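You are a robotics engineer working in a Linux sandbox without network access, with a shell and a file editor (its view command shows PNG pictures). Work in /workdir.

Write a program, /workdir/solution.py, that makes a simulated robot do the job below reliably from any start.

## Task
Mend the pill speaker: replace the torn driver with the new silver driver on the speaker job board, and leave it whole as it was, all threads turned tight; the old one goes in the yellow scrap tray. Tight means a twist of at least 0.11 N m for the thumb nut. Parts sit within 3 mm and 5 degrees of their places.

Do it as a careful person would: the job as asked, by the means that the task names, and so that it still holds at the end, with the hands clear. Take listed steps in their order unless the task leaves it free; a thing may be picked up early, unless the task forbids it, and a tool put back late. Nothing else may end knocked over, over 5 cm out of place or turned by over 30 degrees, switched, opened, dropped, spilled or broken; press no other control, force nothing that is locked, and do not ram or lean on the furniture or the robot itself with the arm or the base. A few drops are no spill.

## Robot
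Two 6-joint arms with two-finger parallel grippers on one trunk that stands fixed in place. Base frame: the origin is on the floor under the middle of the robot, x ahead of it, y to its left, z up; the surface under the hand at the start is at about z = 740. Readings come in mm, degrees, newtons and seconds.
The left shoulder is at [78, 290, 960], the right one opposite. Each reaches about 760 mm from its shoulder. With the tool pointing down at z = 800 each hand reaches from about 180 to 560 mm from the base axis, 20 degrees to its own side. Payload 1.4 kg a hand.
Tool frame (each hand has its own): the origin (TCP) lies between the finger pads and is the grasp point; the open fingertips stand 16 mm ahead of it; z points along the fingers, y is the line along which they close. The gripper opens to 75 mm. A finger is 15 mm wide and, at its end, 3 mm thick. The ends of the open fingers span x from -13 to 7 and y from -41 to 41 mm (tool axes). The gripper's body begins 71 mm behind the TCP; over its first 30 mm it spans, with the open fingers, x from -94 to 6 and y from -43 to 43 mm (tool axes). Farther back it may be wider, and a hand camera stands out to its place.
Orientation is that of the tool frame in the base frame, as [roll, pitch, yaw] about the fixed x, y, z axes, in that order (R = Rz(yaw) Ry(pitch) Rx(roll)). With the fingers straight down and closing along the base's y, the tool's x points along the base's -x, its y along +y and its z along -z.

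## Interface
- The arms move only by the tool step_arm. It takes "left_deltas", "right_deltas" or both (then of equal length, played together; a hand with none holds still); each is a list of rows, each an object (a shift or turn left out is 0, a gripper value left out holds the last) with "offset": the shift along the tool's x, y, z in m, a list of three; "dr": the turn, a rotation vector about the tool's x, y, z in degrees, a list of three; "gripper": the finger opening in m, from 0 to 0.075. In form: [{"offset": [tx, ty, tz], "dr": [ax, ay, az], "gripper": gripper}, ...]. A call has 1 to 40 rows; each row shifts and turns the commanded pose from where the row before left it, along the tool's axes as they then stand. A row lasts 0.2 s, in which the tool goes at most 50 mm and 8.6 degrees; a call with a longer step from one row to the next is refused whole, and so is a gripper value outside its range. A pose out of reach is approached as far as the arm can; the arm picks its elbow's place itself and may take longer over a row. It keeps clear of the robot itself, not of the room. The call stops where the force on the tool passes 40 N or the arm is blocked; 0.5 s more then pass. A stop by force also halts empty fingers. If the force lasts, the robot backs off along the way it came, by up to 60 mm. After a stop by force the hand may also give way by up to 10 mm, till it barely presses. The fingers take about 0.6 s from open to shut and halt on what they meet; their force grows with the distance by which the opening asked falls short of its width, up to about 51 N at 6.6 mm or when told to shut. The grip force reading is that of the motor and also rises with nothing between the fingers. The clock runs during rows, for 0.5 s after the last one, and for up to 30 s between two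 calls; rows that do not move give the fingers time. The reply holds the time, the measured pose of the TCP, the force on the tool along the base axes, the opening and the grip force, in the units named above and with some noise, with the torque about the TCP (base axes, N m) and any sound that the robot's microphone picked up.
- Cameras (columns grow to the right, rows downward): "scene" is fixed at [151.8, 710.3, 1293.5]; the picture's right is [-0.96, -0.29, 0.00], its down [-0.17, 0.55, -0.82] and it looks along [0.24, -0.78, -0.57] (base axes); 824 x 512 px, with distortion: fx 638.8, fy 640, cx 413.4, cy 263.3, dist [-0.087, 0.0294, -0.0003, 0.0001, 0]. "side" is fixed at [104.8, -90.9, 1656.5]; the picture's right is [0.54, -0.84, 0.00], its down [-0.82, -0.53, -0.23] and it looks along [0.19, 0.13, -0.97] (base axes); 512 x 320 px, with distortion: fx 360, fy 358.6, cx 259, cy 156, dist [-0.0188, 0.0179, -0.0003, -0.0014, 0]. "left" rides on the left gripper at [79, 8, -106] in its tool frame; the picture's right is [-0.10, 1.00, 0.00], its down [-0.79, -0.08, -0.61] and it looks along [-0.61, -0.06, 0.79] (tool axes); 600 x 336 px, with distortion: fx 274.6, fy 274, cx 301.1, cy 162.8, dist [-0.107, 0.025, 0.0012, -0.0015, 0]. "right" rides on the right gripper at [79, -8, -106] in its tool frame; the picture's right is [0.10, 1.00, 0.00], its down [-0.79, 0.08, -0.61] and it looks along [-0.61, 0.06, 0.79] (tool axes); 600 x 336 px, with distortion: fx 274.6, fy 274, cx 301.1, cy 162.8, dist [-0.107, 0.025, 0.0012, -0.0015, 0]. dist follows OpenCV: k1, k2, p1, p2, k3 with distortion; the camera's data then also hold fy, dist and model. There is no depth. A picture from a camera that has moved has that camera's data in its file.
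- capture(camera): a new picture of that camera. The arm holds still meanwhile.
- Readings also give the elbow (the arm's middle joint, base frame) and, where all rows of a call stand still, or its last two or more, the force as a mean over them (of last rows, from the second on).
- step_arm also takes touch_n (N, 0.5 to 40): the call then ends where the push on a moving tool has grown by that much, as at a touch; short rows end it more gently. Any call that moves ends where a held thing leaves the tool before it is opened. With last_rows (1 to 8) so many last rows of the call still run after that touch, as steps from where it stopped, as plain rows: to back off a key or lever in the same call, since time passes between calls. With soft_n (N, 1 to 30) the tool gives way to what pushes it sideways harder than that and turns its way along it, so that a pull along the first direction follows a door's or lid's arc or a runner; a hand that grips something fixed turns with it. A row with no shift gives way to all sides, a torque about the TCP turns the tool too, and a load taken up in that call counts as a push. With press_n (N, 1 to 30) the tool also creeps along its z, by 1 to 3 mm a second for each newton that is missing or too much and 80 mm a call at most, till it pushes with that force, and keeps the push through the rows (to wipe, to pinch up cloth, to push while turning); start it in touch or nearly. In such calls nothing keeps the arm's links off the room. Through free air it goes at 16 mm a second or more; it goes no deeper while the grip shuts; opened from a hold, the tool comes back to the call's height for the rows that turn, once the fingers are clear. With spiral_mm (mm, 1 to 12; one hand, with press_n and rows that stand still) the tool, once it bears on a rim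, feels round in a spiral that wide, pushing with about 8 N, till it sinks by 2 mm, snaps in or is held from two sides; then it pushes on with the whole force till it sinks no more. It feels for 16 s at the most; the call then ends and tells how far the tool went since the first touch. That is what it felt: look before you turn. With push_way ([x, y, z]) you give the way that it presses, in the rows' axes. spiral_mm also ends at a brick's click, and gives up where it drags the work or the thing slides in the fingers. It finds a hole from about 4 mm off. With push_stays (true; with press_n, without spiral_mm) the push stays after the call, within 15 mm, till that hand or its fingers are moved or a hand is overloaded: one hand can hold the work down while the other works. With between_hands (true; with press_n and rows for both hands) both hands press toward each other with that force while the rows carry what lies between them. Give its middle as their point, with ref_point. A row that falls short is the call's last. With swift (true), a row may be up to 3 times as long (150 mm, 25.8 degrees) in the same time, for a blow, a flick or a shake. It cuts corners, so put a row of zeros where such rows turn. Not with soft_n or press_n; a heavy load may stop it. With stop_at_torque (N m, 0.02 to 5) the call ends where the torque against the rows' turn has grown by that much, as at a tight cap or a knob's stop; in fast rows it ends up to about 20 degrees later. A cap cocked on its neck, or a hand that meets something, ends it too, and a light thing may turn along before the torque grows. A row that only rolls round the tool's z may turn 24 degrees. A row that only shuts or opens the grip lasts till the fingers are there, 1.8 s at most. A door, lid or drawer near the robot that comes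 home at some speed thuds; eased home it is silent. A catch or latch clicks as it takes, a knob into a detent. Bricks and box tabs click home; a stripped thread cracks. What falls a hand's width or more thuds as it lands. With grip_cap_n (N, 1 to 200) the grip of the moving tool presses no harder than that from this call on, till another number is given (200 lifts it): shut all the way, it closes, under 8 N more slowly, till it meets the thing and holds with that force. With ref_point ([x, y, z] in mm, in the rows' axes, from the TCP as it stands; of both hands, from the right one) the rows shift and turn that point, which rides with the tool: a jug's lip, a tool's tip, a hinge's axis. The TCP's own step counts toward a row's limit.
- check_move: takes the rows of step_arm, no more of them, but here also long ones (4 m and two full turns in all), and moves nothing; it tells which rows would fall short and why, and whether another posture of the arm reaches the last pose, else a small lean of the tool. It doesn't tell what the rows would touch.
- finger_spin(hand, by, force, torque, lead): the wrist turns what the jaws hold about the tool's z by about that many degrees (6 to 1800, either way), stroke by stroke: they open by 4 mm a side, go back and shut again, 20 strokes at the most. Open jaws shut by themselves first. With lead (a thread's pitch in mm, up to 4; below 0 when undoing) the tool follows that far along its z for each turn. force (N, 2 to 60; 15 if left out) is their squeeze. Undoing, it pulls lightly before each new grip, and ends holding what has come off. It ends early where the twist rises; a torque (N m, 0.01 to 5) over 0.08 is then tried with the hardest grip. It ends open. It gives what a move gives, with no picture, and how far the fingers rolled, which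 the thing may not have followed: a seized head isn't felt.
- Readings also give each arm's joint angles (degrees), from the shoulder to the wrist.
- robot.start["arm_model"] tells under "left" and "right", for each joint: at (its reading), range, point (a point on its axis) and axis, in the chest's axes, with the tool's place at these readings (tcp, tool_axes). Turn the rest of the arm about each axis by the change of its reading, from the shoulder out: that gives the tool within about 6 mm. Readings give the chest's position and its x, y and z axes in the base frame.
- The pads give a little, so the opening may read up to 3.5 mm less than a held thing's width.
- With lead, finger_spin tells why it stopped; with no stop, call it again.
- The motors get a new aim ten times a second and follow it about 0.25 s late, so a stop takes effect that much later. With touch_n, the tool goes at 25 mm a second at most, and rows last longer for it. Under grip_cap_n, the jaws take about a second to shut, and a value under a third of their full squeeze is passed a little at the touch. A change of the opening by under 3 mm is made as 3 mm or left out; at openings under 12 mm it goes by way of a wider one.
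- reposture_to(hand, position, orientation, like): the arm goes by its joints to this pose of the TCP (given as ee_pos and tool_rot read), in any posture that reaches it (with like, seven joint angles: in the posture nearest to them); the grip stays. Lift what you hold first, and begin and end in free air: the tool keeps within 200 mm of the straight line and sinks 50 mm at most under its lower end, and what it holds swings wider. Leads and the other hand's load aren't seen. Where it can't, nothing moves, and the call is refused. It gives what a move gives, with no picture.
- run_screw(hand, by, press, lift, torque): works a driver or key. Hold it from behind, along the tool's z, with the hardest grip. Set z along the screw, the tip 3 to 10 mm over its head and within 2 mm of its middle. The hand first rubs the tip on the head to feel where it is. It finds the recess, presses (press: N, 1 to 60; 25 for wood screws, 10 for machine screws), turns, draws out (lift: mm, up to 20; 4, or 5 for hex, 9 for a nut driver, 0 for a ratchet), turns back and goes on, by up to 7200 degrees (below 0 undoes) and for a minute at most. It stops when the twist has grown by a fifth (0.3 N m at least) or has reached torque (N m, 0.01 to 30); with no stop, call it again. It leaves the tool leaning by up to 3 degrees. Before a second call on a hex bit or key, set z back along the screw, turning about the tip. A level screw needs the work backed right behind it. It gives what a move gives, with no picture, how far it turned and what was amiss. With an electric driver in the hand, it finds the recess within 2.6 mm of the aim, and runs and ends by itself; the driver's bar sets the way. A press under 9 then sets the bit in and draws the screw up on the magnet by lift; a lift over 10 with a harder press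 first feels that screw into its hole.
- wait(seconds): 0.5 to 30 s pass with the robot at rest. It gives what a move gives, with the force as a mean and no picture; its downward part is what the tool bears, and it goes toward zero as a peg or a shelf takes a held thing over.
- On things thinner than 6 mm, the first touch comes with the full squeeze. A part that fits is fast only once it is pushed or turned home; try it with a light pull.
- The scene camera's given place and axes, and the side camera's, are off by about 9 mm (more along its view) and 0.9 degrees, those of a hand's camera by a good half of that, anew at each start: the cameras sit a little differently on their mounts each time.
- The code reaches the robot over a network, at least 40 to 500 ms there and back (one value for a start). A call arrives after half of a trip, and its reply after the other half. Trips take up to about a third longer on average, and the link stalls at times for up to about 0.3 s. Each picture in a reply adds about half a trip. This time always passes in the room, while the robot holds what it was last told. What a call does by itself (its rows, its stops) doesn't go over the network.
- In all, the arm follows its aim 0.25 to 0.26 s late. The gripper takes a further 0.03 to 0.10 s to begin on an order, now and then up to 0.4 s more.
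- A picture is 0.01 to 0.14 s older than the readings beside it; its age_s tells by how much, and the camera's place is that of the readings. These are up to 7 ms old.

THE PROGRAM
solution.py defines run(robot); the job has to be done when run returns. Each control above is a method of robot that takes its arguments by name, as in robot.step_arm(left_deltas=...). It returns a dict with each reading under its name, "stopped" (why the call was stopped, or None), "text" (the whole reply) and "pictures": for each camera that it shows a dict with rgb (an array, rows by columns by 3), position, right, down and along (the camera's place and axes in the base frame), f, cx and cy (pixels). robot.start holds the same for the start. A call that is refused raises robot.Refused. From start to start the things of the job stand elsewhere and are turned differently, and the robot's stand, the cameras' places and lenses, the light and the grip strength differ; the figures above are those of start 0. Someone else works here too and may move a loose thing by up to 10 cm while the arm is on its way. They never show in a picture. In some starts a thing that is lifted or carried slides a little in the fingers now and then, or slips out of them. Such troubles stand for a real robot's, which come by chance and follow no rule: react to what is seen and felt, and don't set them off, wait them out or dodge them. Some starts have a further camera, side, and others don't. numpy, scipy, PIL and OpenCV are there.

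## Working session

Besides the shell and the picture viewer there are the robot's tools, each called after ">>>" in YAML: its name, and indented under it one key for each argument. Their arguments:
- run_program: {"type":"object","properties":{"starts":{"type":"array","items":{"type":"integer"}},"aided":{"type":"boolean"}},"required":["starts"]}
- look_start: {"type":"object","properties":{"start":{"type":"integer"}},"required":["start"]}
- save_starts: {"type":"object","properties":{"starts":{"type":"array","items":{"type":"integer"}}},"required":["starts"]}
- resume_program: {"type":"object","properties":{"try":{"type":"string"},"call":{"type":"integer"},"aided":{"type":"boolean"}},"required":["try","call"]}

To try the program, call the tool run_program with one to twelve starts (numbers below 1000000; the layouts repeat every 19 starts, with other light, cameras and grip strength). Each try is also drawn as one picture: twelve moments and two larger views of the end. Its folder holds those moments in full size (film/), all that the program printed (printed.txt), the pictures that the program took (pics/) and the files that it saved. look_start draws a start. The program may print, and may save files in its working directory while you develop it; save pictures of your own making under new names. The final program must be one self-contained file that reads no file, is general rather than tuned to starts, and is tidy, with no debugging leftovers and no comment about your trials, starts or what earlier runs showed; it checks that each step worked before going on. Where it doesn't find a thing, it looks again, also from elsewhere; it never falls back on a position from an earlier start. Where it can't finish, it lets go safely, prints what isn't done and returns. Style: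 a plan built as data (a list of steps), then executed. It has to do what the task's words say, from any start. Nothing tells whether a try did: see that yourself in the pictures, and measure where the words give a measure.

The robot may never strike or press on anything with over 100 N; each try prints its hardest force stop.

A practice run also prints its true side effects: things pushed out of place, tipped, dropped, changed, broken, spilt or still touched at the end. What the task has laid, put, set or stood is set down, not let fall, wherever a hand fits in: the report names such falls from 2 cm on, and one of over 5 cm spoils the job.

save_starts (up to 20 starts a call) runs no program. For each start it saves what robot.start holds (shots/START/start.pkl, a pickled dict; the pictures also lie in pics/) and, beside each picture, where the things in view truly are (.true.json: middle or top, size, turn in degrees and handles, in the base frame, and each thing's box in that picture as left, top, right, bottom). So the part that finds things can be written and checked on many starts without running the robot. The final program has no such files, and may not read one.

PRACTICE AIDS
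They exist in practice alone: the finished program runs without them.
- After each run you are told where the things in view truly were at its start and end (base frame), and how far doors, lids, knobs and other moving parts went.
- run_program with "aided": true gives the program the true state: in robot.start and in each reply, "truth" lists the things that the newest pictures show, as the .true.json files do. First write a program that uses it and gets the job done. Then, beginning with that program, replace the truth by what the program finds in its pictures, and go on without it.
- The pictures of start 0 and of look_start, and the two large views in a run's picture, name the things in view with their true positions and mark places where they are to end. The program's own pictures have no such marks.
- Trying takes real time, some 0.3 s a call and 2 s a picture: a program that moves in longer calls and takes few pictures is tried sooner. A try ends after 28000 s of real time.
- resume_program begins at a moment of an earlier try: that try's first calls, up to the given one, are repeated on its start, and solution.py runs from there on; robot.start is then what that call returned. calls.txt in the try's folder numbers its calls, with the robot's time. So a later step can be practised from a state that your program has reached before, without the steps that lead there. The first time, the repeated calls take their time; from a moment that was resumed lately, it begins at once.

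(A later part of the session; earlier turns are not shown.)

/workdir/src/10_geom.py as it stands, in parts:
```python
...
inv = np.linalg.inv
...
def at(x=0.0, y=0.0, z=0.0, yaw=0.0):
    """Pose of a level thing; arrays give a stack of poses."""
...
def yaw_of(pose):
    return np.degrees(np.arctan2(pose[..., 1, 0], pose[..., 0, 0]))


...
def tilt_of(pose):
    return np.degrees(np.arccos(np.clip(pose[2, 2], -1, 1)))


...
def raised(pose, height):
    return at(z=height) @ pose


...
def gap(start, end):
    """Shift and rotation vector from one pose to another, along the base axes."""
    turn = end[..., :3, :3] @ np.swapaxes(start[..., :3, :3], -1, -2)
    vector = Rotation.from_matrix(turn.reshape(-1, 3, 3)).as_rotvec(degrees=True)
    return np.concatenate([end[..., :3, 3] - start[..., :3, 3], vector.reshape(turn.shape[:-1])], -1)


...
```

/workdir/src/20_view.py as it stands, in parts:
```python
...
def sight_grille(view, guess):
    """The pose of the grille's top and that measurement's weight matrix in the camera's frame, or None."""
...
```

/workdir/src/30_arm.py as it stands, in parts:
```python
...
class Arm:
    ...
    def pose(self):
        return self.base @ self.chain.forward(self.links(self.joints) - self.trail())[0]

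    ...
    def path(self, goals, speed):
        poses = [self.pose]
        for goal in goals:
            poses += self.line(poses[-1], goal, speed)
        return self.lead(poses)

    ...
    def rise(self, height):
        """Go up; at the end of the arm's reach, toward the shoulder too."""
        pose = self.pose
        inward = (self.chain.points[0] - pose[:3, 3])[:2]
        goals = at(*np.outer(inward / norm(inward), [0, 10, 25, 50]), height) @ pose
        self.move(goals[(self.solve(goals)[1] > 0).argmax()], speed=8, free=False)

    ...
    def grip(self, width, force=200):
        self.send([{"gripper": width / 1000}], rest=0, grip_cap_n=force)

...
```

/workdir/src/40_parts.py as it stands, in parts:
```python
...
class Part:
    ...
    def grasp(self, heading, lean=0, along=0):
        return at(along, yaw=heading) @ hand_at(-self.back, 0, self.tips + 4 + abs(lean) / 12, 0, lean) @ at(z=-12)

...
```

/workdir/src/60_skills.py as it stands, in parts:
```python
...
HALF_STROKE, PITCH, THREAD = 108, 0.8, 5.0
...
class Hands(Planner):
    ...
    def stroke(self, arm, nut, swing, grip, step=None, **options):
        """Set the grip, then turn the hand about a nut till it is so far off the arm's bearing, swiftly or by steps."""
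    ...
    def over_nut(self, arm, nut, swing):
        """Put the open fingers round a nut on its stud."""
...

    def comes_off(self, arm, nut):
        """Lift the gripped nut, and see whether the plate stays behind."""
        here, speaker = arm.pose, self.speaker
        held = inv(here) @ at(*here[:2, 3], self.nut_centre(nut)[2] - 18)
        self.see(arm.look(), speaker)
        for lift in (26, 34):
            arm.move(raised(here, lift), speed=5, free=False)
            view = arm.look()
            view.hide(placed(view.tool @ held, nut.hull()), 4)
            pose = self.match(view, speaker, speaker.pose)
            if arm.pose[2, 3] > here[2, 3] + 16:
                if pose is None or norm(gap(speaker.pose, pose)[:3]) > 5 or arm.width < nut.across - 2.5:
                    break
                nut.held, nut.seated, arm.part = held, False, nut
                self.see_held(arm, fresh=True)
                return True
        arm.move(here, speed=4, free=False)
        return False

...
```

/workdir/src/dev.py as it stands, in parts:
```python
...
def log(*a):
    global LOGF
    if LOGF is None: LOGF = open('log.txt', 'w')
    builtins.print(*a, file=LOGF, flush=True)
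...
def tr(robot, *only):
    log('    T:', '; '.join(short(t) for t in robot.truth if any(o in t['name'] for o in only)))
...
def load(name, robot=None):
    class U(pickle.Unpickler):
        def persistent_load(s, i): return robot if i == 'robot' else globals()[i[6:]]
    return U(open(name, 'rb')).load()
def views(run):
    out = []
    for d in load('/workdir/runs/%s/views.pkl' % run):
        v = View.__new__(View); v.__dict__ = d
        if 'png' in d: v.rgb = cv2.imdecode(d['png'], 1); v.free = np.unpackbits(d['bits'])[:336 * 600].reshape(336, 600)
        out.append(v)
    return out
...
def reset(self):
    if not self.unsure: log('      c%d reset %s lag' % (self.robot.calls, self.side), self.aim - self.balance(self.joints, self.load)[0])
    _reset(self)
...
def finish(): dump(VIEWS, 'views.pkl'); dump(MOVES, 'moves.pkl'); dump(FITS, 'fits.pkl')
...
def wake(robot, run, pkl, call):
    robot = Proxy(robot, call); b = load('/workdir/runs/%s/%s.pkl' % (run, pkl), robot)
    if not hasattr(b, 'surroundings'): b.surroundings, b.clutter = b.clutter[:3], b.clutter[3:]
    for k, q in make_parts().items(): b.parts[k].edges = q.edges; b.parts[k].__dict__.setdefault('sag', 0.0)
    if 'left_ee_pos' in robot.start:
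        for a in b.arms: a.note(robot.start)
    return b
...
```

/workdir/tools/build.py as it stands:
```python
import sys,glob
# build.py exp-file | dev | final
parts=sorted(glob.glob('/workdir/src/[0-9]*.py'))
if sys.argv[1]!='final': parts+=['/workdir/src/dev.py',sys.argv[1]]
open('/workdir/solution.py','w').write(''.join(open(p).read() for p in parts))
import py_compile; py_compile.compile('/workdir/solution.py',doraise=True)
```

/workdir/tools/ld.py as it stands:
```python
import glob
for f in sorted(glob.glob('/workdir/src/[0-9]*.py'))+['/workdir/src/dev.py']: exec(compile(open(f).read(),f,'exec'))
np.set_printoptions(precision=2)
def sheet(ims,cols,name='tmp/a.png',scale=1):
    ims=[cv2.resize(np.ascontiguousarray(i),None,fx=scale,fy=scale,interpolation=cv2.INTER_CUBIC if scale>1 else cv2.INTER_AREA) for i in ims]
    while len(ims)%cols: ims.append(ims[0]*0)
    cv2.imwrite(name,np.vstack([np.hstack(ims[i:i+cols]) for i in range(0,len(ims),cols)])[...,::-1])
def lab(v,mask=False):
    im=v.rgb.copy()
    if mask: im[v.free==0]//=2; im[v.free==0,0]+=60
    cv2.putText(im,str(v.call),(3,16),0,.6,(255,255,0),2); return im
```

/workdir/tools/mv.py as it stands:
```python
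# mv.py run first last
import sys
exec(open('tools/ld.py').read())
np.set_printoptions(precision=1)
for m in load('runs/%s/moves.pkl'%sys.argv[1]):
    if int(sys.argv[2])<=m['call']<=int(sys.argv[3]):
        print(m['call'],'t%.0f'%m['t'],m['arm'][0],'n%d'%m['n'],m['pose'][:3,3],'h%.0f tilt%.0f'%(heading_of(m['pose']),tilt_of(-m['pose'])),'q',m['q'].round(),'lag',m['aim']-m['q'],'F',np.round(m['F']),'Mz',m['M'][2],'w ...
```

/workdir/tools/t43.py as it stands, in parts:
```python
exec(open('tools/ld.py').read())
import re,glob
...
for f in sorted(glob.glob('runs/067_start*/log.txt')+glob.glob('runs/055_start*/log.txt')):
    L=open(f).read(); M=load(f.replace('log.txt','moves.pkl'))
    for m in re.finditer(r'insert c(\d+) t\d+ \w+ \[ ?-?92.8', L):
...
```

View /workdir/tmp/a.png

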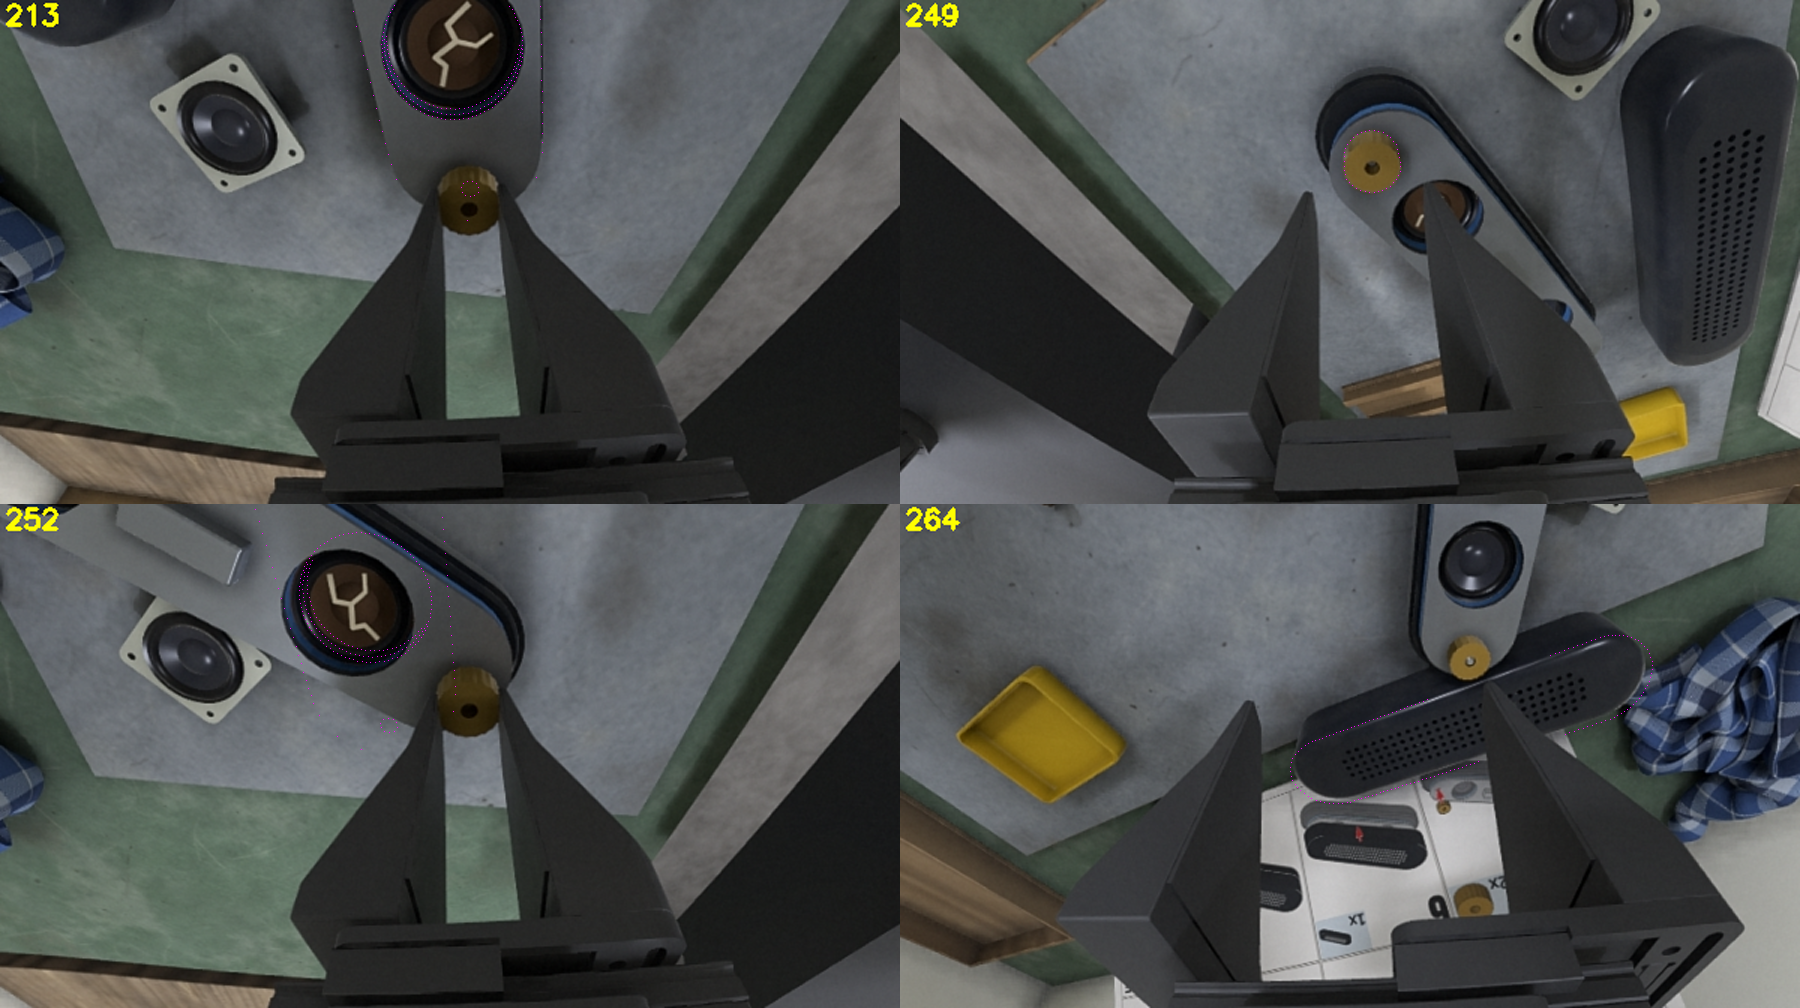

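```bash
cd /workdir && ls runs/067_start30 runs/067_start30/film | head -40; cat > tools/t44.py <<'EOF'
exec(open('tools/ld.py').read())
import re,glob,os
np.set_printoptions(precision=1)
for f in sorted(glob.glob('runs/0[456]*_start*/log.txt')):
    L=open(f).read()
    if 'comes_off' not in L or not os.path.exists(f.replace('log.txt','moves.pkl')): continue
    M=load(f.replace('log.txt','moves.pkl')); out=[]
    for m in re.finditer(r'comes_off c(\d+)', L):
        c=int(m[1]); ms=[x for x in M if c<=x['call']<c+8]
        k=[x for x in ms if 'comes_off' in x['who']]
        if not k: continue
        out.append('c%d dz %s w %s F %s'%(c,[round(float(x['pose'][2,3]-ms[0]['pose'][2,3])) for x in k],[ms[0]['w']]+[x['w'] for x in k],[round(x['F'][2]) for x in k]))
    print(f[5:-8],' | '.join(out))
EOF
python tools/t44.py | cut -c1-220 | tail -32
```

```text
runs/067_start30:
calls.txt
end.pkl
film
film.png
fits.pkl
log.txt
moves.pkl
pics
printed.txt
s00.pkl
s01.pkl
s02.pkl
s03.pkl
s04.pkl
s05.pkl
solution.py
views.pkl

runs/067_start30/film:
00_0s.png
01_26s.png
02_46s.png
03_81s.png
04_135s.png
05_163s.png
06_209s.png
07_257s.png
08_320s.png
09_403s.png
10_477s.png
11_586s.png
042_start3 c194 dz [27] w [20.0, 20.0] F [-4] | c243 dz [24] w [19.6, 19.6] F [-4]
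045_start12 c194 dz [25] w [20.0, 20.0] F [-3] | c243 dz [25] w [19.6, 19.6] F [-4]
045_start6 c229 dz [26] w [18.9, 18.9] F [-3] | c278 dz [25] w [18.9, 18.9] F [-3]
045_start7 c189 dz [25] w [19.6, 19.6] F [-2] | c238 dz [25] w [19.2, 19.2] F [-4]
045_start8 c249 dz [25] w [19.7, 19.7] F [-3] | c298 dz [26] w [18.9, 18.9] F [-3]
045_start9 c199 dz [25] w [18.9, 18.9] F [-3] | c248 dz [25] w [19.8, 19.8] F [-3]
055_start1 c201 dz [24] w [18.9, 18.9] F [-3] | c250 dz [25] w [19.0, 19.0] F [-4]
055_start10 c265 dz [23] w [19.9, 19.9] F [-3] | c314 dz [23] w [19.9, 19.9] F [-3]
055_start14 c194 dz [25] w [19.1, 19.1] F [-3] | c243 dz [23] w [20.1, 20.1] F [-3]
055_start15 c203 dz [24] w [19.0, 19.0] F [-3] | c252 dz [22] w [19.0, 19.0] F [-4]
055_start17 c311 dz [27] w [20.2, 20.2] F [-2] | c360 dz [24] w [19.9, 19.9] F [-4]
055_start18 c260 dz [26] w [19.0, 19.0] F [-4] | c309 dz [25] w [19.0, 19.0] F [-3]
067_start19 c219 dz [25] w [19.8, 19.8] F [-4] | c268 dz [23] w [18.9, 18.9] F [-3]
067_start20 c203 dz [25] w [19.0, 19.0] F [-2] | c252 dz [16, 21, -1] w [19.0, 19.0, 19.0, 19.0] F [-6, -5, 5] | c261 dz [24] w [20.0, 20.0] F [-4]
067_start21 c209 dz [27] w [19.8, 19.8] F [-3] | c258 dz [25] w [19.8, 19.8] F [-3]
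067_start22 c220 dz [24] w [20.0, 20.0] F [-3] | c269 dz [25] w [19.0, 19.0] F [-4]
067_start23 c210 dz [26] w [19.9, 19.9] F [-2] | c259 dz [24] w [20.2, 20.2] F [-3]
067_start24 c210 dz [27] w [19.0, 19.0] F [-2] | c259 dz [26] w [19.8, 19.8] F [-3]
067_start29 c211 dz [26] w [20.2, 20.2] F [-3] | c260 dz [14, 23, 0] w [19.0, 19.0, 19.0, 19.0] F [-7, -6, 6] | c269 dz [26] w [20.2, 20.2] F [-3]
067_start30 c212 dz [22] w [18.9, 17.5] F [-1]
067_start32 c215 dz [23] w [19.1, 19.1] F [-3] | c264 dz [25] w [19.1, 19.1] F [-4]
067_start33 c203 dz [24] w [19.0, 19.0] F [-3] | c252 dz [24] w [19.7, 19.7] F [-4]
067_start35 c204 dz [27] w [18.9, 18.9] F [-3] | c253 dz [25] w [18.9, 18.9] F [-3]
067_start36 c234 dz [26] w [19.8, 19.8] F [-3] | c283 dz [25] w [20.0, 20.0] F [-4]
```

```bash
cd /workdir
cat > exp/e34.py <<'EOF'
def run(robot):
    b = wake(robot, '067_start30', 's05', 214); a = b.left; nut = b.parts['first nut']
    a.parked = False; b.right.parked = True
    try:
        a.reset(); a.grip(36, 60); a.rise(25)
        nut.rise = 5.2
        b.over_nut(a, nut, HALF_STROKE)
        a.grip(0, 30); log('w', a.width)
        log('A', b.comes_off(a, nut)); tr(b.robot, 'nut', 'housing')
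        if nut.seated:
            a.grip(17, 60)
            log('CW', b.stroke(a, nut, -HALF_STROKE, 17, 7, stop_at_torque=0.1), a.twist, nut.rise)
            log('CCW', b.stroke(a, nut, HALF_STROKE, 17, 7, stop_at_torque=0.1), a.twist, nut.rise)
            log('B', b.comes_off(a, nut)); tr(b.robot, 'nut', 'housing')
    finally:
        finish()
EOF
python tools/build.py exp/e34.py
```

```text
(no output)
```

>>> resume_program:
  try: "067_start30"
  call: 214
  aided: true

```text
start 30: the program ran to its end; ended at 465 s after 13 calls; force stops 0; side effects: pill nut a is still touched; picture: runs/068_start30/film.png
truly, at the start (base frame, mm): pill speaker housing middle [402.0, 87.0, 776.0], turned -79.0 degrees; silver driver middle [422.0, 287.0, 762.0], turned -58.0 degrees; pill speaker grille middle [402.0, 87.0, 790.0], turned -79.0 degrees; yellow scrap tray top [433.0, -106.0, 753.0], turned 95.0 degrees; parts rest middle [267.0, 54.0, 756.0], turned -89.0 degrees; scrap tray middle [433.0, -106.0, 759.0], turned -85.0 degrees; speaker job board middle [362.0, 55.0, 744.0], turned -89.0 degrees; solder reel middle [231.0, -340.0, 754.0], turned -85.0 degrees; solder reel middle [231.0, -426.0, 754.0], turned -94.0 degrees; speaker leaflet middle [657.0, 33.0, 873.0], turned -89.0 degrees
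truly, at the end (base frame, mm): pill speaker housing middle [353.0, 194.0, 776.0], turned -73.0 degrees; silver driver middle [422.0, 287.0, 762.0], turned -58.0 degrees; silver driver middle [367.0, 148.0, 775.0], turned -73.0 degrees; driver gasket middle [353.0, 194.0, 787.0], turned -73.0 degrees; clamp plate middle [353.0, 194.0, 796.0], turned -73.0 degrees; thumb nut middle [327.0, 283.0, 830.0], turned 125.0 degrees; thumb nut middle [380.0, 105.0, 799.0], turned -73.0 degrees; pill speaker grille middle [472.0, 144.0, 768.0], turned -89.0 degrees; torn driver middle [340.0, 240.0, 775.0], turned -73.0 degrees; yellow scrap tray top [433.0, -106.0, 753.0], turned 95.0 degrees; solder reel middle [231.0, -340.0, 754.0], turned -85.0 degrees; solder reel middle [231.0, -426.0, 754.0], turned -94.0 degrees; speaker job board middle [362.0, 55.0, 744.0], turned -89.0 degrees; parts rest middle [267.0, 54.0, 756.0], turned -89.0 degrees; flux tin middle [231.0, -510.0, 755.0], turned -90.0 degrees; wooden caddy middle [471.0, -430.0, 762.0], turned -90.0 degrees
```

```bash
cd /workdir && cut -c1-200 runs/068_start30/log.txt | head -20; python tools/mv.py 068_start30 214 240 | cut -c1-190
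```

```text
      c219 l speaker  [352.1 195.1 750. ] 106.4 d [-1.9 -0.8  1.   0.1 -0.2 -0.2] ag 0.66
      c221 l first nut  [327.9 283.2 800.2] 106.4 d [ 2.2 -0.8  0.   0.   0.   0. ] ag 0.79
w 18.5
  comes_off c223 t462 left first nut
      c224 l speaker  [354.5 196.1 750.4] 107.1 d [ 0.2  1.8  1.4  0.2 -0.1  0.6] ag 0.76
      c226 l speaker  [354.1 195.9 750.6] 107.4 d [-0.4 -0.2  0.3  0.1 -0.1  0.4] ag 0.73
      c227 l first nut (held)  [327.2 283.  825.7] -0.1 d [-0.3  1.7 -0.1 -0.  -0.   0. ] ag 0.92
A True
    T: housing [353.0, 194.0, 776.0] -73.0 0; nut [327.0, 283.0, 830.0] 125.0 0
216 t447 l n1 [327.4 284.4 840.6] h105 tilt2 q [ -6.   8. 130.  44.  89. 100.] lag [-0.1 -0.1  0.1 -0.1  0.   0. ] F [0. 0. 0.] Mz 0.01 w 36.4 _run_code/<module>/grip 
217 t449 l n5 [327.7 284.7 864.5] h105 tilt2 q [ -6.   5. 126.  51.  89. 100.] lag [ 0.  -1.1 -0.8  0.5  0.   0.1] F [ 0.  0. -2.] Mz -0.01 w 36.4 <module>/rise 
218 t454 l n19 [328.  281.8 862.6] h-3 tilt0 q [  3.  17. 113.  53.  87.   0.] lag [ 0.1  0.8 -0.8  0.5 -0.3 -0.9] F [-4. -0. -0.] Mz 0.03 w 36.4 travel/cross 
220 t458 l n17 [326.5 282.5 843.6] h104 tilt0 q [ -6.   8. 129.  46.  88.  99.] lag [ 0.  -1.4  1.  -0.7  0.4  1. ] F [ 5.  0. -1.] Mz -0.05 w 36.4 <module>/over_nut 
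222 t460 l n5 [328.  282.1 819.5] h105 tilt0 q [ -6.  12. 132.  39.  88. 100.] lag [-0.1  1.   0.4 -0.5 -0.6  0.3] F [-0.  0.  2.] Mz -0.05 w 36.4 <module>/over_nut 
223 t462 l n1 [328.3 282.4 819. ] h105 tilt0 q [ -6.  12. 132.  39.  88. 100.] lag [-0.1  1.   0.3 -0.3 -0.6  0.3] F [-1.  0.  4.] Mz -0.05 w 18.5 _run_code/<module>/grip 
225 t464 l n7 [327.7 281.7 845. ] h105 tilt0 q [ -6.   8. 129.  46.  88. 100.] lag [-0.1 -0.9 -0.9  0.4 -0.4 -0.5] F [-1. -0. -3.] Mz 0.02 w 18.5 comes_off 
```

```bash
cd /workdir && sed -n 374,400p runs/067_start29/log.txt | cut -c1-170; python tools/mv.py 067_start29 728 760 | cut -c1-190 | head -24; grep -n "choose_place" -A6 runs/067_start29/log.txt | cut -c1-170 | head -12
```

```text
      c714 l speaker  [373.1   6.2 748.5] 60.1 d [ 0.1 -0.9 -0.5 -0.  -0.1 -0.4] ag 0.71
      c720 l grille (held)  [372.9   7.1 798.4] 59.9 d [ 0. -0. -0. -0. -0.  0.] ag 0.00
   ! 725 step_arm None ['heard: snap']
    T: housing [374.0, 5.0, 776.0] -120.0 0; silv [398.0, 46.0, 775.0] -30.0 0; silv [350.0, -37.0, 775.0] -119.0 0; gasket [374.0, 5.0, 787.0] -120.0 0; plate [375.0, 5.
  press_home c730 t1521
      c732 l speaker  [373.6   6.4 748.9] 60.3 d [ 0.5  0.2 -0.1  0.1  0.1  0.2] ag 0.00
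    T: housing [374.0, 5.0, 776.0] -120.0 0; silv [398.0, 46.0, 775.0] -30.0 0; silv [350.0, -37.0, 775.0] -119.0 0; gasket [374.0, 5.0, 787.0] -120.0 0; plate [375.0, 5.
==== s17 call 732 t 1525 cpu 81
# stand the speaker where it was
  pick c732 t1525 speaker left ease 20
      c734 l speaker  [374.3   6.3 748.5] 60.4 d [ 0.7 -0.1 -0.5 -0.1 -0.   0.1] ag 0.00
      c737 l speaker  [373.3   6.1 748.1] 60.2 d [-1.  -0.2 -0.9 -0.1  0.  -0.2] ag 0.00
  put c741 t1542 left [414.7 348.4 749. ] 86
      c742 reset left lag [-0.6  4.1  1.8 -4.4  2.5 -0.5]
   TROUBLE the left arm is held back  @ put_back:1984/carry_speaker:1626/put:1573/travel:939/cross:958/move:679/followed:691
  regroup c743 t1548
      c743 reset left lag [-0.1  0.1  0.1 -0.1  0.3  0.1]
  put c747 t1552 left [443.3 339.  749. ] 106
      c748 reset left lag [ 0.6  4.1  0.2 -4.8  1.7  5.4]
      c750 reset left lag [ 0.5  4.1  1.8 -4.9  1.6  5.2]
   TROUBLE the left arm is held back  @ set_aside:1603/put:1573/travel:939/cross:958/move:679/followed:693/followed:691
  regroup c751 t1558
      c751 reset left lag [ 0.1  0.2  0.1 -0.2  0.   0.1]
      c753 reset right lag [-0.1  0.1  0.1  0.1  0.  -0. ]
  put c755 t1563 left [488.5 324.6 749. ] 106
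      c756 reset left lag [ 1.4  3.9  0.4 -7.5  0.8  4. ]
   TROUBLE the left arm is held back  @ free_hands:2009/set_aside:1603/put:1573/travel:939/cross:958/move:679/followed:691
728 t1518 l n5 [382.5  22.1 798.4] h-120 tilt0 q [ 47.  45.  84.  50.  89. -74.] lag [-0.  -0.  -0.1 -0.1 -0.1  0.1] F [-1.  2.  0.] Mz 0.03 w 68.1 fit/let_go 
729 t1520 l n6 [383.3  22.6 835.8] h-120 tilt1 q [ 47.  42.  80.  57.  89. -74.] lag [-0.1 -1.7 -0.4  0.3 -0.1 -0.4] F [ 0. -1. -2.] Mz 0.02 w 68.1 fit/let_go 
730 t1521 l n2 [382.3  22.6 844.9] h-120 tilt0 q [ 47.  41.  80.  58.  89. -74.] lag [ 0.2 -1.3 -0.9  0.7 -0.1  0.5] F [ 0.  0. -3.] Mz -0.07 w 75.0 fit/let_go 
731 t1525 l n15 [382.3  -5.2 859.7] h-43 tilt0 q [44. 53. 54. 71. 89. -1.] lag [-0.4  1.4 -0.9  0.5  0.7  0.5] F [-7.  7. -1.] Mz -0.05 w 75.0 vantage/travel/cross 
733 t1530 l n18 [373.7   7.  842.3] h60 tilt0 q [38. 37. 86. 55. 90. 97.] lag [-0.1  1.   0.8 -0.8  0.6  0.8] F [-1. -0.  2.] Mz -0.05 w 75.0 travel/cross 
735 t1533 l n7 [374.5   9.1 827.2] h61 tilt0 q [38. 38. 88. 52. 90. 97.] lag [ 0.3  1.1  0.5 -0.8  0.5  0.6] F [-0.  1.  2.] Mz -0.06 w 75.0 carry_speaker/pick/approach 
736 t1535 l n7 [374.6   6.1 828.7] h60 tilt0 q [38. 38. 88. 52. 89. 97.] lag [ 0.4  1.1  0.4 -0.7  0.6  0.5] F [0. 1. 2.] Mz -0.06 w 75.0 carry_speaker/pick/approach 
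738 t1539 l n13 [375.    5.  768.8] h60 tilt0 q [38. 45. 92. 41. 89. 97.] lag [ 0.3  1.2  0.5 -0.6  0.6  0.4] F [-0.  0.  3.] Mz -0.05 w 75.0 carry_speaker/pick/onward 
739 t1540 l n1 [374.1   6.1 768.1] h60 tilt0 q [38. 45. 92. 41. 89. 97.] lag [ 0.3  1.2  0.5 -0.8  0.6  0.6] F [-1.  2.  4.] Mz -0.03 w 57.9 pick/close_on/grip 
741 t1542 l n5 [374.1   5.4 773.7] h61 tilt0 q [38. 44. 92. 42. 89. 97.] lag [ 0.1 -3.3 -2.   0.6 -0.9  0.3] F [ 1. -0. -8.] Mz -0.05 w 57.9 carry_speaker/pick 
742 t1548 l n22 [416.3 340.1 801.4] h85 tilt2 q [-14.  31. 108.  39.  88.  70.] lag [-0.7  2.6  0.9 -4.2  0.9 -0.4] F [-3. -3.  9.] Mz 0.18 w 57.9 travel/cross 
745 t1550 l n1 [416.3 338.6 802.5] h85 tilt2 q [-14.  31. 108.  39.  88.  70.] lag [-0.1  0.   0.  -0.1 -0.  -0. ] F [-0.  1.  0.] Mz -0.04 w 57.9 free_hands/grip 
747 t1552 l n5 [415.8 339.5 824.9] h85 tilt2 q [-14.  28. 106.  44.  88.  70.] lag [-0.  -2.8 -1.9  1.2 -1.4  0.1] F [ 0. -1. -8.] Mz 0.0 w 57.9 free_hands/rise 
748 t1555 l n7 [438.6 338.2 801.4] h101 tilt1 q [-13.  33. 105.  41.  89.  87.] lag [ 0.6  2.6 -0.8 -5.   0.   5.4] F [-8.  2.  9.] Mz -0.72 w 57.9 travel/cross 
750 t1558 l n5 [438.7 338.3 801.4] h102 tilt1 q [-13.  33. 105.  41.  89.  87.] lag [ 0.5  2.5  0.8 -5.1 -0.1  5.3] F [-6.  2. 10.] Mz -0.62 w 57.9 travel/cross/followed 
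753 t1560 l n1 [438.1 338.4 802.6] h101 tilt1 q [-13.  32. 105.  41.  89.  87.] lag [ 0.1  0.  -0.  -0.   0.   0.1] F [-0.  0.  0.] Mz -0.03 w 57.9 free_hands/grip 
755 t1563 l n5 [437.7 337.7 826.8] h101 tilt1 q [-13.  30. 103.  46.  89.  87.] lag [ 0.1 -2.6 -1.9  0.6 -1.5  0.1] F [ 0.  1. -9.] Mz 0.03 w 57.7 free_hands/rise 
756 t1565 l n7 [474.1 331.4 802.1] h104 tilt3 q [-10.  40.  91.  49.  90.  92.] lag [ 1.4  2.2 -0.7 -7.5 -0.8  4. ] F [-11.   5.   9.] Mz -0.36 w 57.7 travel/cross 
20:  choose_place c58 t97
21-    -> [370.7   4.8] 60 worker left holder right cpu 16.3
22-  pick c58 t97 speaker left ease 20
23-      c60 l speaker  [414.9 348.9 748.3] 86.0 d [ 0.1  0.5 -0.7  0.   0.   0.1] ag 0.00
24-      c63 l speaker  [414.1 348.5 748. ] 85.9 d [-0.7 -0.5 -1.   0.1  0.1 -0.1] ag 0.00
25-  put c67 t131 left [370.7   4.8 749. ] 60
26-      c75 l speaker  [374.7   0.4 752.8] 60.7 d [ 1.  -0.9  3.8 -0.9 -0.1 -0. ] ag 0.00
```

```bash
cd /workdir && python - <<'EOF'
exec(open('tools/ld.py').read())
import glob
b=load('runs/067_start29/s17.pkl')
print([(c[0][:2,3].round(), round(yaw_of(c[0])), c[1], c[2]) for c in b.clutter], b.board[0][:2,3], b.board[1], b.tray.pose[:3,3])
V={v.call:v for v in views('067_start29')}
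im=cv2.imread(sorted(glob.glob('runs/067_start29/film/*.png'))[-1])[...,::-1]
im=cv2.resize(im,(600,336))
sheet([lab(V[60]),lab(V[max(V)]),im,cv2.resize(cv2.imread(sorted(glob.glob('runs/067_start29/film/*.png'))[0])[...,::-1],(600,336))],2,scale=1.5)
EOF
```

```text
[(array([369., 160.]), 0, (58.5, 34.5), 767.0)] [461.12 158.49] [165.38 329.27] [558.6  112.77 749.  ]
```

View /workdir/tmp/a.png

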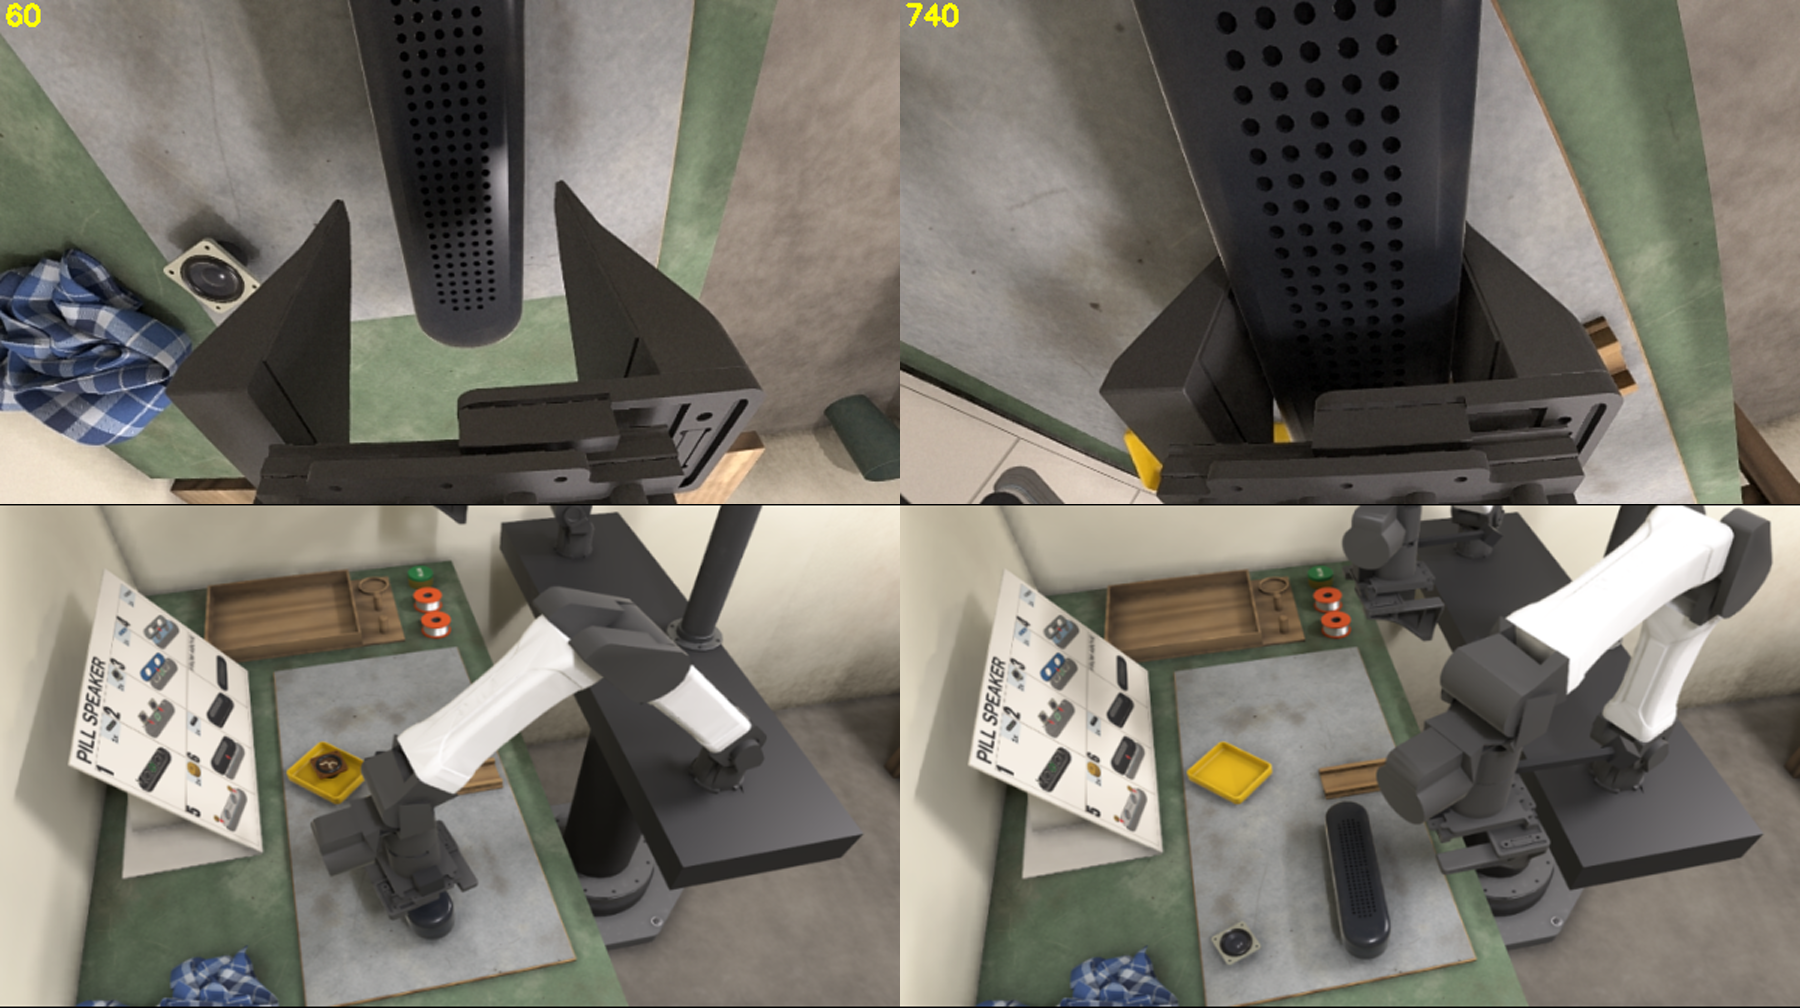

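```bash
cd /workdir && sed -n '/^def sight_grille/,/^def /p' src/20_view.py | head -60; python - <<'EOF'
exec(open('tools/ld.py').read())
import re,glob
for f in sorted(glob.glob('runs/067_start*/log.txt')):
    L=open(f).read(); run=f.split('/')[1]
    cs=[int(m[1]) for m in re.finditer(r'put c(\d+) t\d+ \w+ \[',L)]
    V={v.call:v for v in views(run)}
    b=load('runs/%s/s03.pkl'%run)
    for m in re.finditer(r'pick c(\d+) t\d+ speaker.*?put c(\d+)',L,re.S):
        c=int(m[2])
        for k in (c-1,c+2):
            if k in V:
                v=V[k]; g=v.tool@inv(b.speaker.grasp(0))@at(z=60)
                out=[]
                for d in (0,30):
                    r=sight_grille(v,raised(g,-d)); out.append(None if r is None else gap(g,r[0]).round(1))
                print(run,k,'tilt %.0f'%tilt_of(-v.tool),*out)
EOF
```

```text
def sight_grille(view, guess):
    """The pose of the grille's top and that measurement's weight matrix in the camera's frame, or None."""
    holes = hole_lattice(view, guess)
    if holes is None:
        return None
    points, pixels = holes
    _, turn, shift = cv2.solvePnP(points, pixels, view.lens, view.dist)
    seen = view.pose @ pose_of(shift[:, 0], cv2.Rodrigues(turn)[0])
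    if norm(view.pixels(placed(seen, points)) - pixels, axis=1).mean() > 0.5 or tilt_of(seen) > 30:
        return None
    seen = inv(view.pose) @ seen

    def project(pose):
        return view.pixels(placed(view.pose @ pose, points)).ravel()

    slope = np.array([project(nudged(seen, step)) - project(seen) for step in 0.01 * np.eye(6)]).T / 0.01
    spread = inv(slope.T @ slope) * 0.2 ** 2 + np.diag([.4, .4, .4, .2, .2, .1]) ** 2
    top = view.pose @ seen
    return top @ at(yaw=180 * (top[:2, 0] @ guess[:2, 0] < 0)), inv(np.linalg.cholesky(spread))
067_start19 65 tilt 0 None None
067_start19 68 tilt 0 None None
067_start19 638 tilt 0 None None
067_start19 641 tilt 0 None None
067_start20 66 tilt 15 None None
067_start20 69 tilt 15 None None
067_start21 65 tilt 0 None None
067_start21 68 tilt 1 None None
067_start21 676 tilt 0 None None
067_start21 679 tilt 1 None None
067_start22 66 tilt 15 None None
067_start22 69 tilt 15 None None
067_start22 692 tilt 0 None None
067_start22 695 tilt 1 None None
067_start23 67 tilt 28 None None
067_start23 70 tilt 28 None None
067_start23 653 tilt 28 None None
067_start23 656 tilt 28 None None
067_start24 65 tilt 0 None None
067_start24 68 tilt 1 None None
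067_start24 571 tilt 0 None None
067_start24 574 tilt 0 None None
067_start29 66 tilt 0 None None
067_start29 69 tilt 1 None None
067_start29 740 tilt 0 None None
067_start30 68 tilt 0 None None
067_start30 71 tilt 0 None None
067_start32 65 tilt 1 None None
067_start32 68 tilt 0 None None
067_start32 593 tilt 1 None None
067_start32 596 tilt 0 None None
067_start33 66 tilt 0 None None
067_start33 69 tilt 1 None None
067_start33 554 tilt 15 None None
067_start33 557 tilt 14 None None
067_start35 61 tilt 0 None None
067_start35 64 tilt 1 None None
067_start36 80 tilt 28 None None
067_start36 83 tilt 28 None None
```

```bash
cd /workdir && sed -n 268,275p runs/067_start19/log.txt | cut -c1-170; sed -n 294,299p runs/067_start21/log.txt | cut -c1-170; sed -n 286,293p runs/067_start22/log.txt | cut -c1-170;  python tools/mv.py 067_start22 580 587 | cut -c1-190; sed -n 263,269p runs/067_start23/log.txt | cut -c1-170; sed -n 12,40p runs/067_start36/log.txt | cut -c1-150;  sed -n 136,146p runs/067_start36/log.txt | cut -c1-150
```

```text
      c507 l first nut  [381.7 163.5 796.2] 75.2 d [0.7 0.1 0.  0.  0.  0. ] ag 0.89
      c510 l first nut  [381.4 163.3 795.7] 75.2 d [-0.3 -0.2 -0.   0.   0.   0. ] ag 0.89
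      c513 l first nut  [380.1 163.6 795.3] 75.2 d [-1.3  0.2 -0.   0.   0.   0. ] ag 0.93
      c517 l first nut  [380.3 163.4 794.8] 75.2 d [ 0.2 -0.1 -0.   0.   0.   0. ] ag 0.89
   ! 519 step_arm stopped in row 19 (left hand): the torque grew by the amount asked; the commanded pose is now the measured one ['stopped in row 19 (left hand): the torq
      c529 l first nut NONE [395.  172.  794.6] 75.2 d [14.7  8.5  0.   0.   0.   0. ] ag 0.00
   TROUBLE the first nut isn't on its stud  @ put_in:1968/screw:1895/swing_back:1832/see_nut:1815
  regroup c529 t1351
      c568 l first nut  [390.9 246.9 794.4] 110.0 d [0.8 0.7 0.  0.  0.  0. ] ag 0.80
      c572 l first nut  [393.3 248.5 794. ] 110.0 d [2.4 1.6 0.  0.  0.  0. ] ag 0.80
   ! 574 step_arm stopped in row 21 (left hand): the torque grew by the amount asked; the commanded pose is now the measured one ['stopped in row 21 (left hand): the torq
      c586 l first nut NONE [405.5 252.5 793.8] 110.0 d [12.2  4.   0.   0.   0.   0. ] ag 0.22
   TROUBLE the first nut isn't on its stud  @ <module>:75/put_in:1968/screw:1894/see_nut:1815
  regroup c586 t1397
      c568 l first nut  [499.8 244.2 796.6] 72.3 d [0.  0.4 0.  0.  0.  0. ] ag 0.89
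      c571 l first nut  [499.6 245.1 796.1] 72.3 d [-0.2  0.9  0.   0.   0.   0. ] ag 0.89
      c574 l first nut  [498.5 244.7 795.6] 72.3 d [-1.1 -0.4  0.   0.   0.   0. ] ag 0.91
      c577 l first nut  [497.7 245.7 795.1] 72.3 d [-0.8  1.   0.   0.   0.   0. ] ag 0.98
      c580 l first nut  [497.7 246.  794.6] 72.3 d [-0.   0.3  0.   0.   0.   0. ] ag 0.78
      c584 l first nut  [498.4 245.6 794.2] 72.3 d [ 0.7 -0.4 -0.   0.   0.   0. ] ag 0.82
   ! 586 step_arm stopped in row 25 (left hand): the held thing left the tool; the commanded pose is now the measured one ['stopped in row 25 (left hand): the held thing 
   TROUBLE the left arm stopped in row 25 (left hand): the held thing left the tool  @ put_in:1968/screw:1892/stroke:1808/send:2139/send:659
581 t1152 l n1 [497.8 246.5 812.7] h101 tilt0 q [  1.  41.  86.  51.  89. 103.] lag [ 0.3 -1.4 -0.   0.   0.8  0.7] F [6. 0. 1.] Mz -0.03 w 18.6 screw/grip 
582 t1166 l n38 [498.6 243.3 812.3] h-82 tilt0 q [ 13.  47.  76.  56.  89. -69.] lag [ 0.5 -1.3  0.4 -0.7 -0.2 -1.5] F [ 8. -2. -0.] Mz 0.06 w 18.6 screw/stroke 
583 t1169 l n15 [497.5 245.5 812.5] h100 tilt0 q [  1.  42.  86.  51.  89. 103.] lag [ 0.2 -1.5  0.2 -0.2  0.6  1.2] F [ 5.  0. -1.] Mz -0.07 w 36.5 screw/swing_back/stroke 
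585 t1171 l n1 [498.6 246.  812.4] h101 tilt0 q [  1.  42.  86.  51.  89. 103.] lag [ 0.2 -1.5  0.2 -0.1  0.5  0.4] F [4. 0. 1.] Mz -0.08 w 18.6 screw/grip 
586 t1181 l n38 [498.2 244.3 812.1] h-17 tilt1 q [ 8. 54. 63. 61. 89. -8.] lag [0. 0. 0. 0. 0. 0.] F [1. 0. 1.] Mz -0.08 w 19.8 screw/stroke stopped in row 25 (left hand): the held thing lef
      c500 l first nut  [441.1 282.2 748.1] -61.2 d [-0.  -0.3 -0.4 -0.   0.   0. ] ag 0.98
      c503 l first nut (held)  [439.4 279.7 746.8] -61.3 d [ 0.6 -1.1 -0.   0.   0.   0. ] ag 0.92
  insert c504 t1083 left [92.8  0.  50. ] -2
      c506 l first nut (held)  [280.4 275.9 828.6] 88.1 d [ 0.   0.1 -0.2 -0.   0.   0. ] ag 0.92
      c506 l speaker NONE [293.4 158.6 749.1] 84.9 d [12.8 -1.3  0.1  0.   0.  -5.2] ag 0.27
   TROUBLE the speaker isn't where it was  @ put_in:1968/screw:1884/start_nut:1871/insert:1665/see:1235
  regroup c506 t1089
      c43 cal r n6 worst 2.0 [467.7 -21.   75.7]
      c45 cal r n7 worst 2.1 [467.3 -21.4  75.9]
      c47 cal r n8 worst 2.1 [467.1 -21.6  75.9]
      c49 cal r n9 worst 2.8 [467.6 -20.8  75.8]
==== s02 call 49 t 93 cpu 4
# find the board, the tray and the new driver
   TROUBLE the new driver isn't to be found  @ _run_module_as_main:203/_run_code:88/<module>:75/survey:1175/locate:1196
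  regroup c59 t110
      c59 reset left lag [-0.1  0.5 -0.2  0.7  0.2 -0.4]
      c60 reset right lag [ 0.3 -1.   0.6 -0.5 -0.5 -0.4]
==== s03 call 72 t 129 cpu 5
# bring the speaker within reach of both arms
  choose_place c72 t129
    -> [292.7 165.2] 76 worker left holder left cpu 30.3
  pick c72 t129 speaker right ease 13
      c74 r speaker  [467.4 -20.4 748.3] 75.9 d [-0.2  0.4 -0.7  0.1  0.1  0.2] ag 0.00
      c77 r speaker  [466.9 -20.1 748.4] 75.9 d [-0.4  0.3 -0.6  0.1  0.1 -0. ] ag 0.00
  put c81 t175 right [292.7 165.2 749. ] 76
      c89 r speaker  [290.8 164.9 750. ] 75.7 d [ 0.3  0.9  1.   0.2  0.2 -0.1] ag 0.00
    T: housing [293.0, 165.0, 776.0] -104.0 0; silv [468.0, 266.0, 762.0] -127.0 0; grille [293.0, 165.0, 790.0] -104.0 0
  learn_arms c89 t190
      c91 cal r n10 worst 2.7 [289.4 163.6  75.8]
      c93 cal r n11 worst 2.7 [288.5 163.4  76. ]
      c95 cal r n12 worst 2.7 [288.1 163.2  76. ]
      c97 cal r n13 worst 2.8 [287.9 162.7  76.1]
      c99 cal r n14 worst 2.8 [287.9 162.7  76.1]
      c102 cal l n15 worst 2.8 [291.9 163.6  75.6]
      c104 cal l n16 worst 2.8 [293.8 163.   75.3]
      c106 cal l n17 worst 2.8 [294.  163.1  75.2]
      c312 l plate  [ 327.6 -132.5  750.5] 135.6 d [ 0.7  0.2  1.5 -0.  -0.   0.2] ag 0.71
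    T: housing [295.0, 166.0, 776.0] -103.0 0; silv [468.0, 266.0, 762.0] -127.0 0; silv [284.0, 119.0, 775.0] -103.0 0; gasket [296.0, 165.0, 787.0] 
==== s08 call 312 t 697 cpu 67
# take the gasket out
  reallot c312 t697
    -> 5.664443462394743 cpu 2.9
  pick c312 t697 gasket left ease 6
      c314 l speaker  [293.8 165.3 749.2] 77.1 d [-0.4  1.   0.2 -0.1 -0.   0.3] ag 0.75
      c318 l gasket (held)  [292.4 164.4 786.2] 76.9 d [-0.4 -1.3  1.7 -0.8  0.2 -0.2] ag 0.86
   TROUBLE there is no room for the gasket  @ _run_module_as_main:203/_run_code:88/<module>:75/take_out:1951/set_aside:1602
  regroup c319 t713
```

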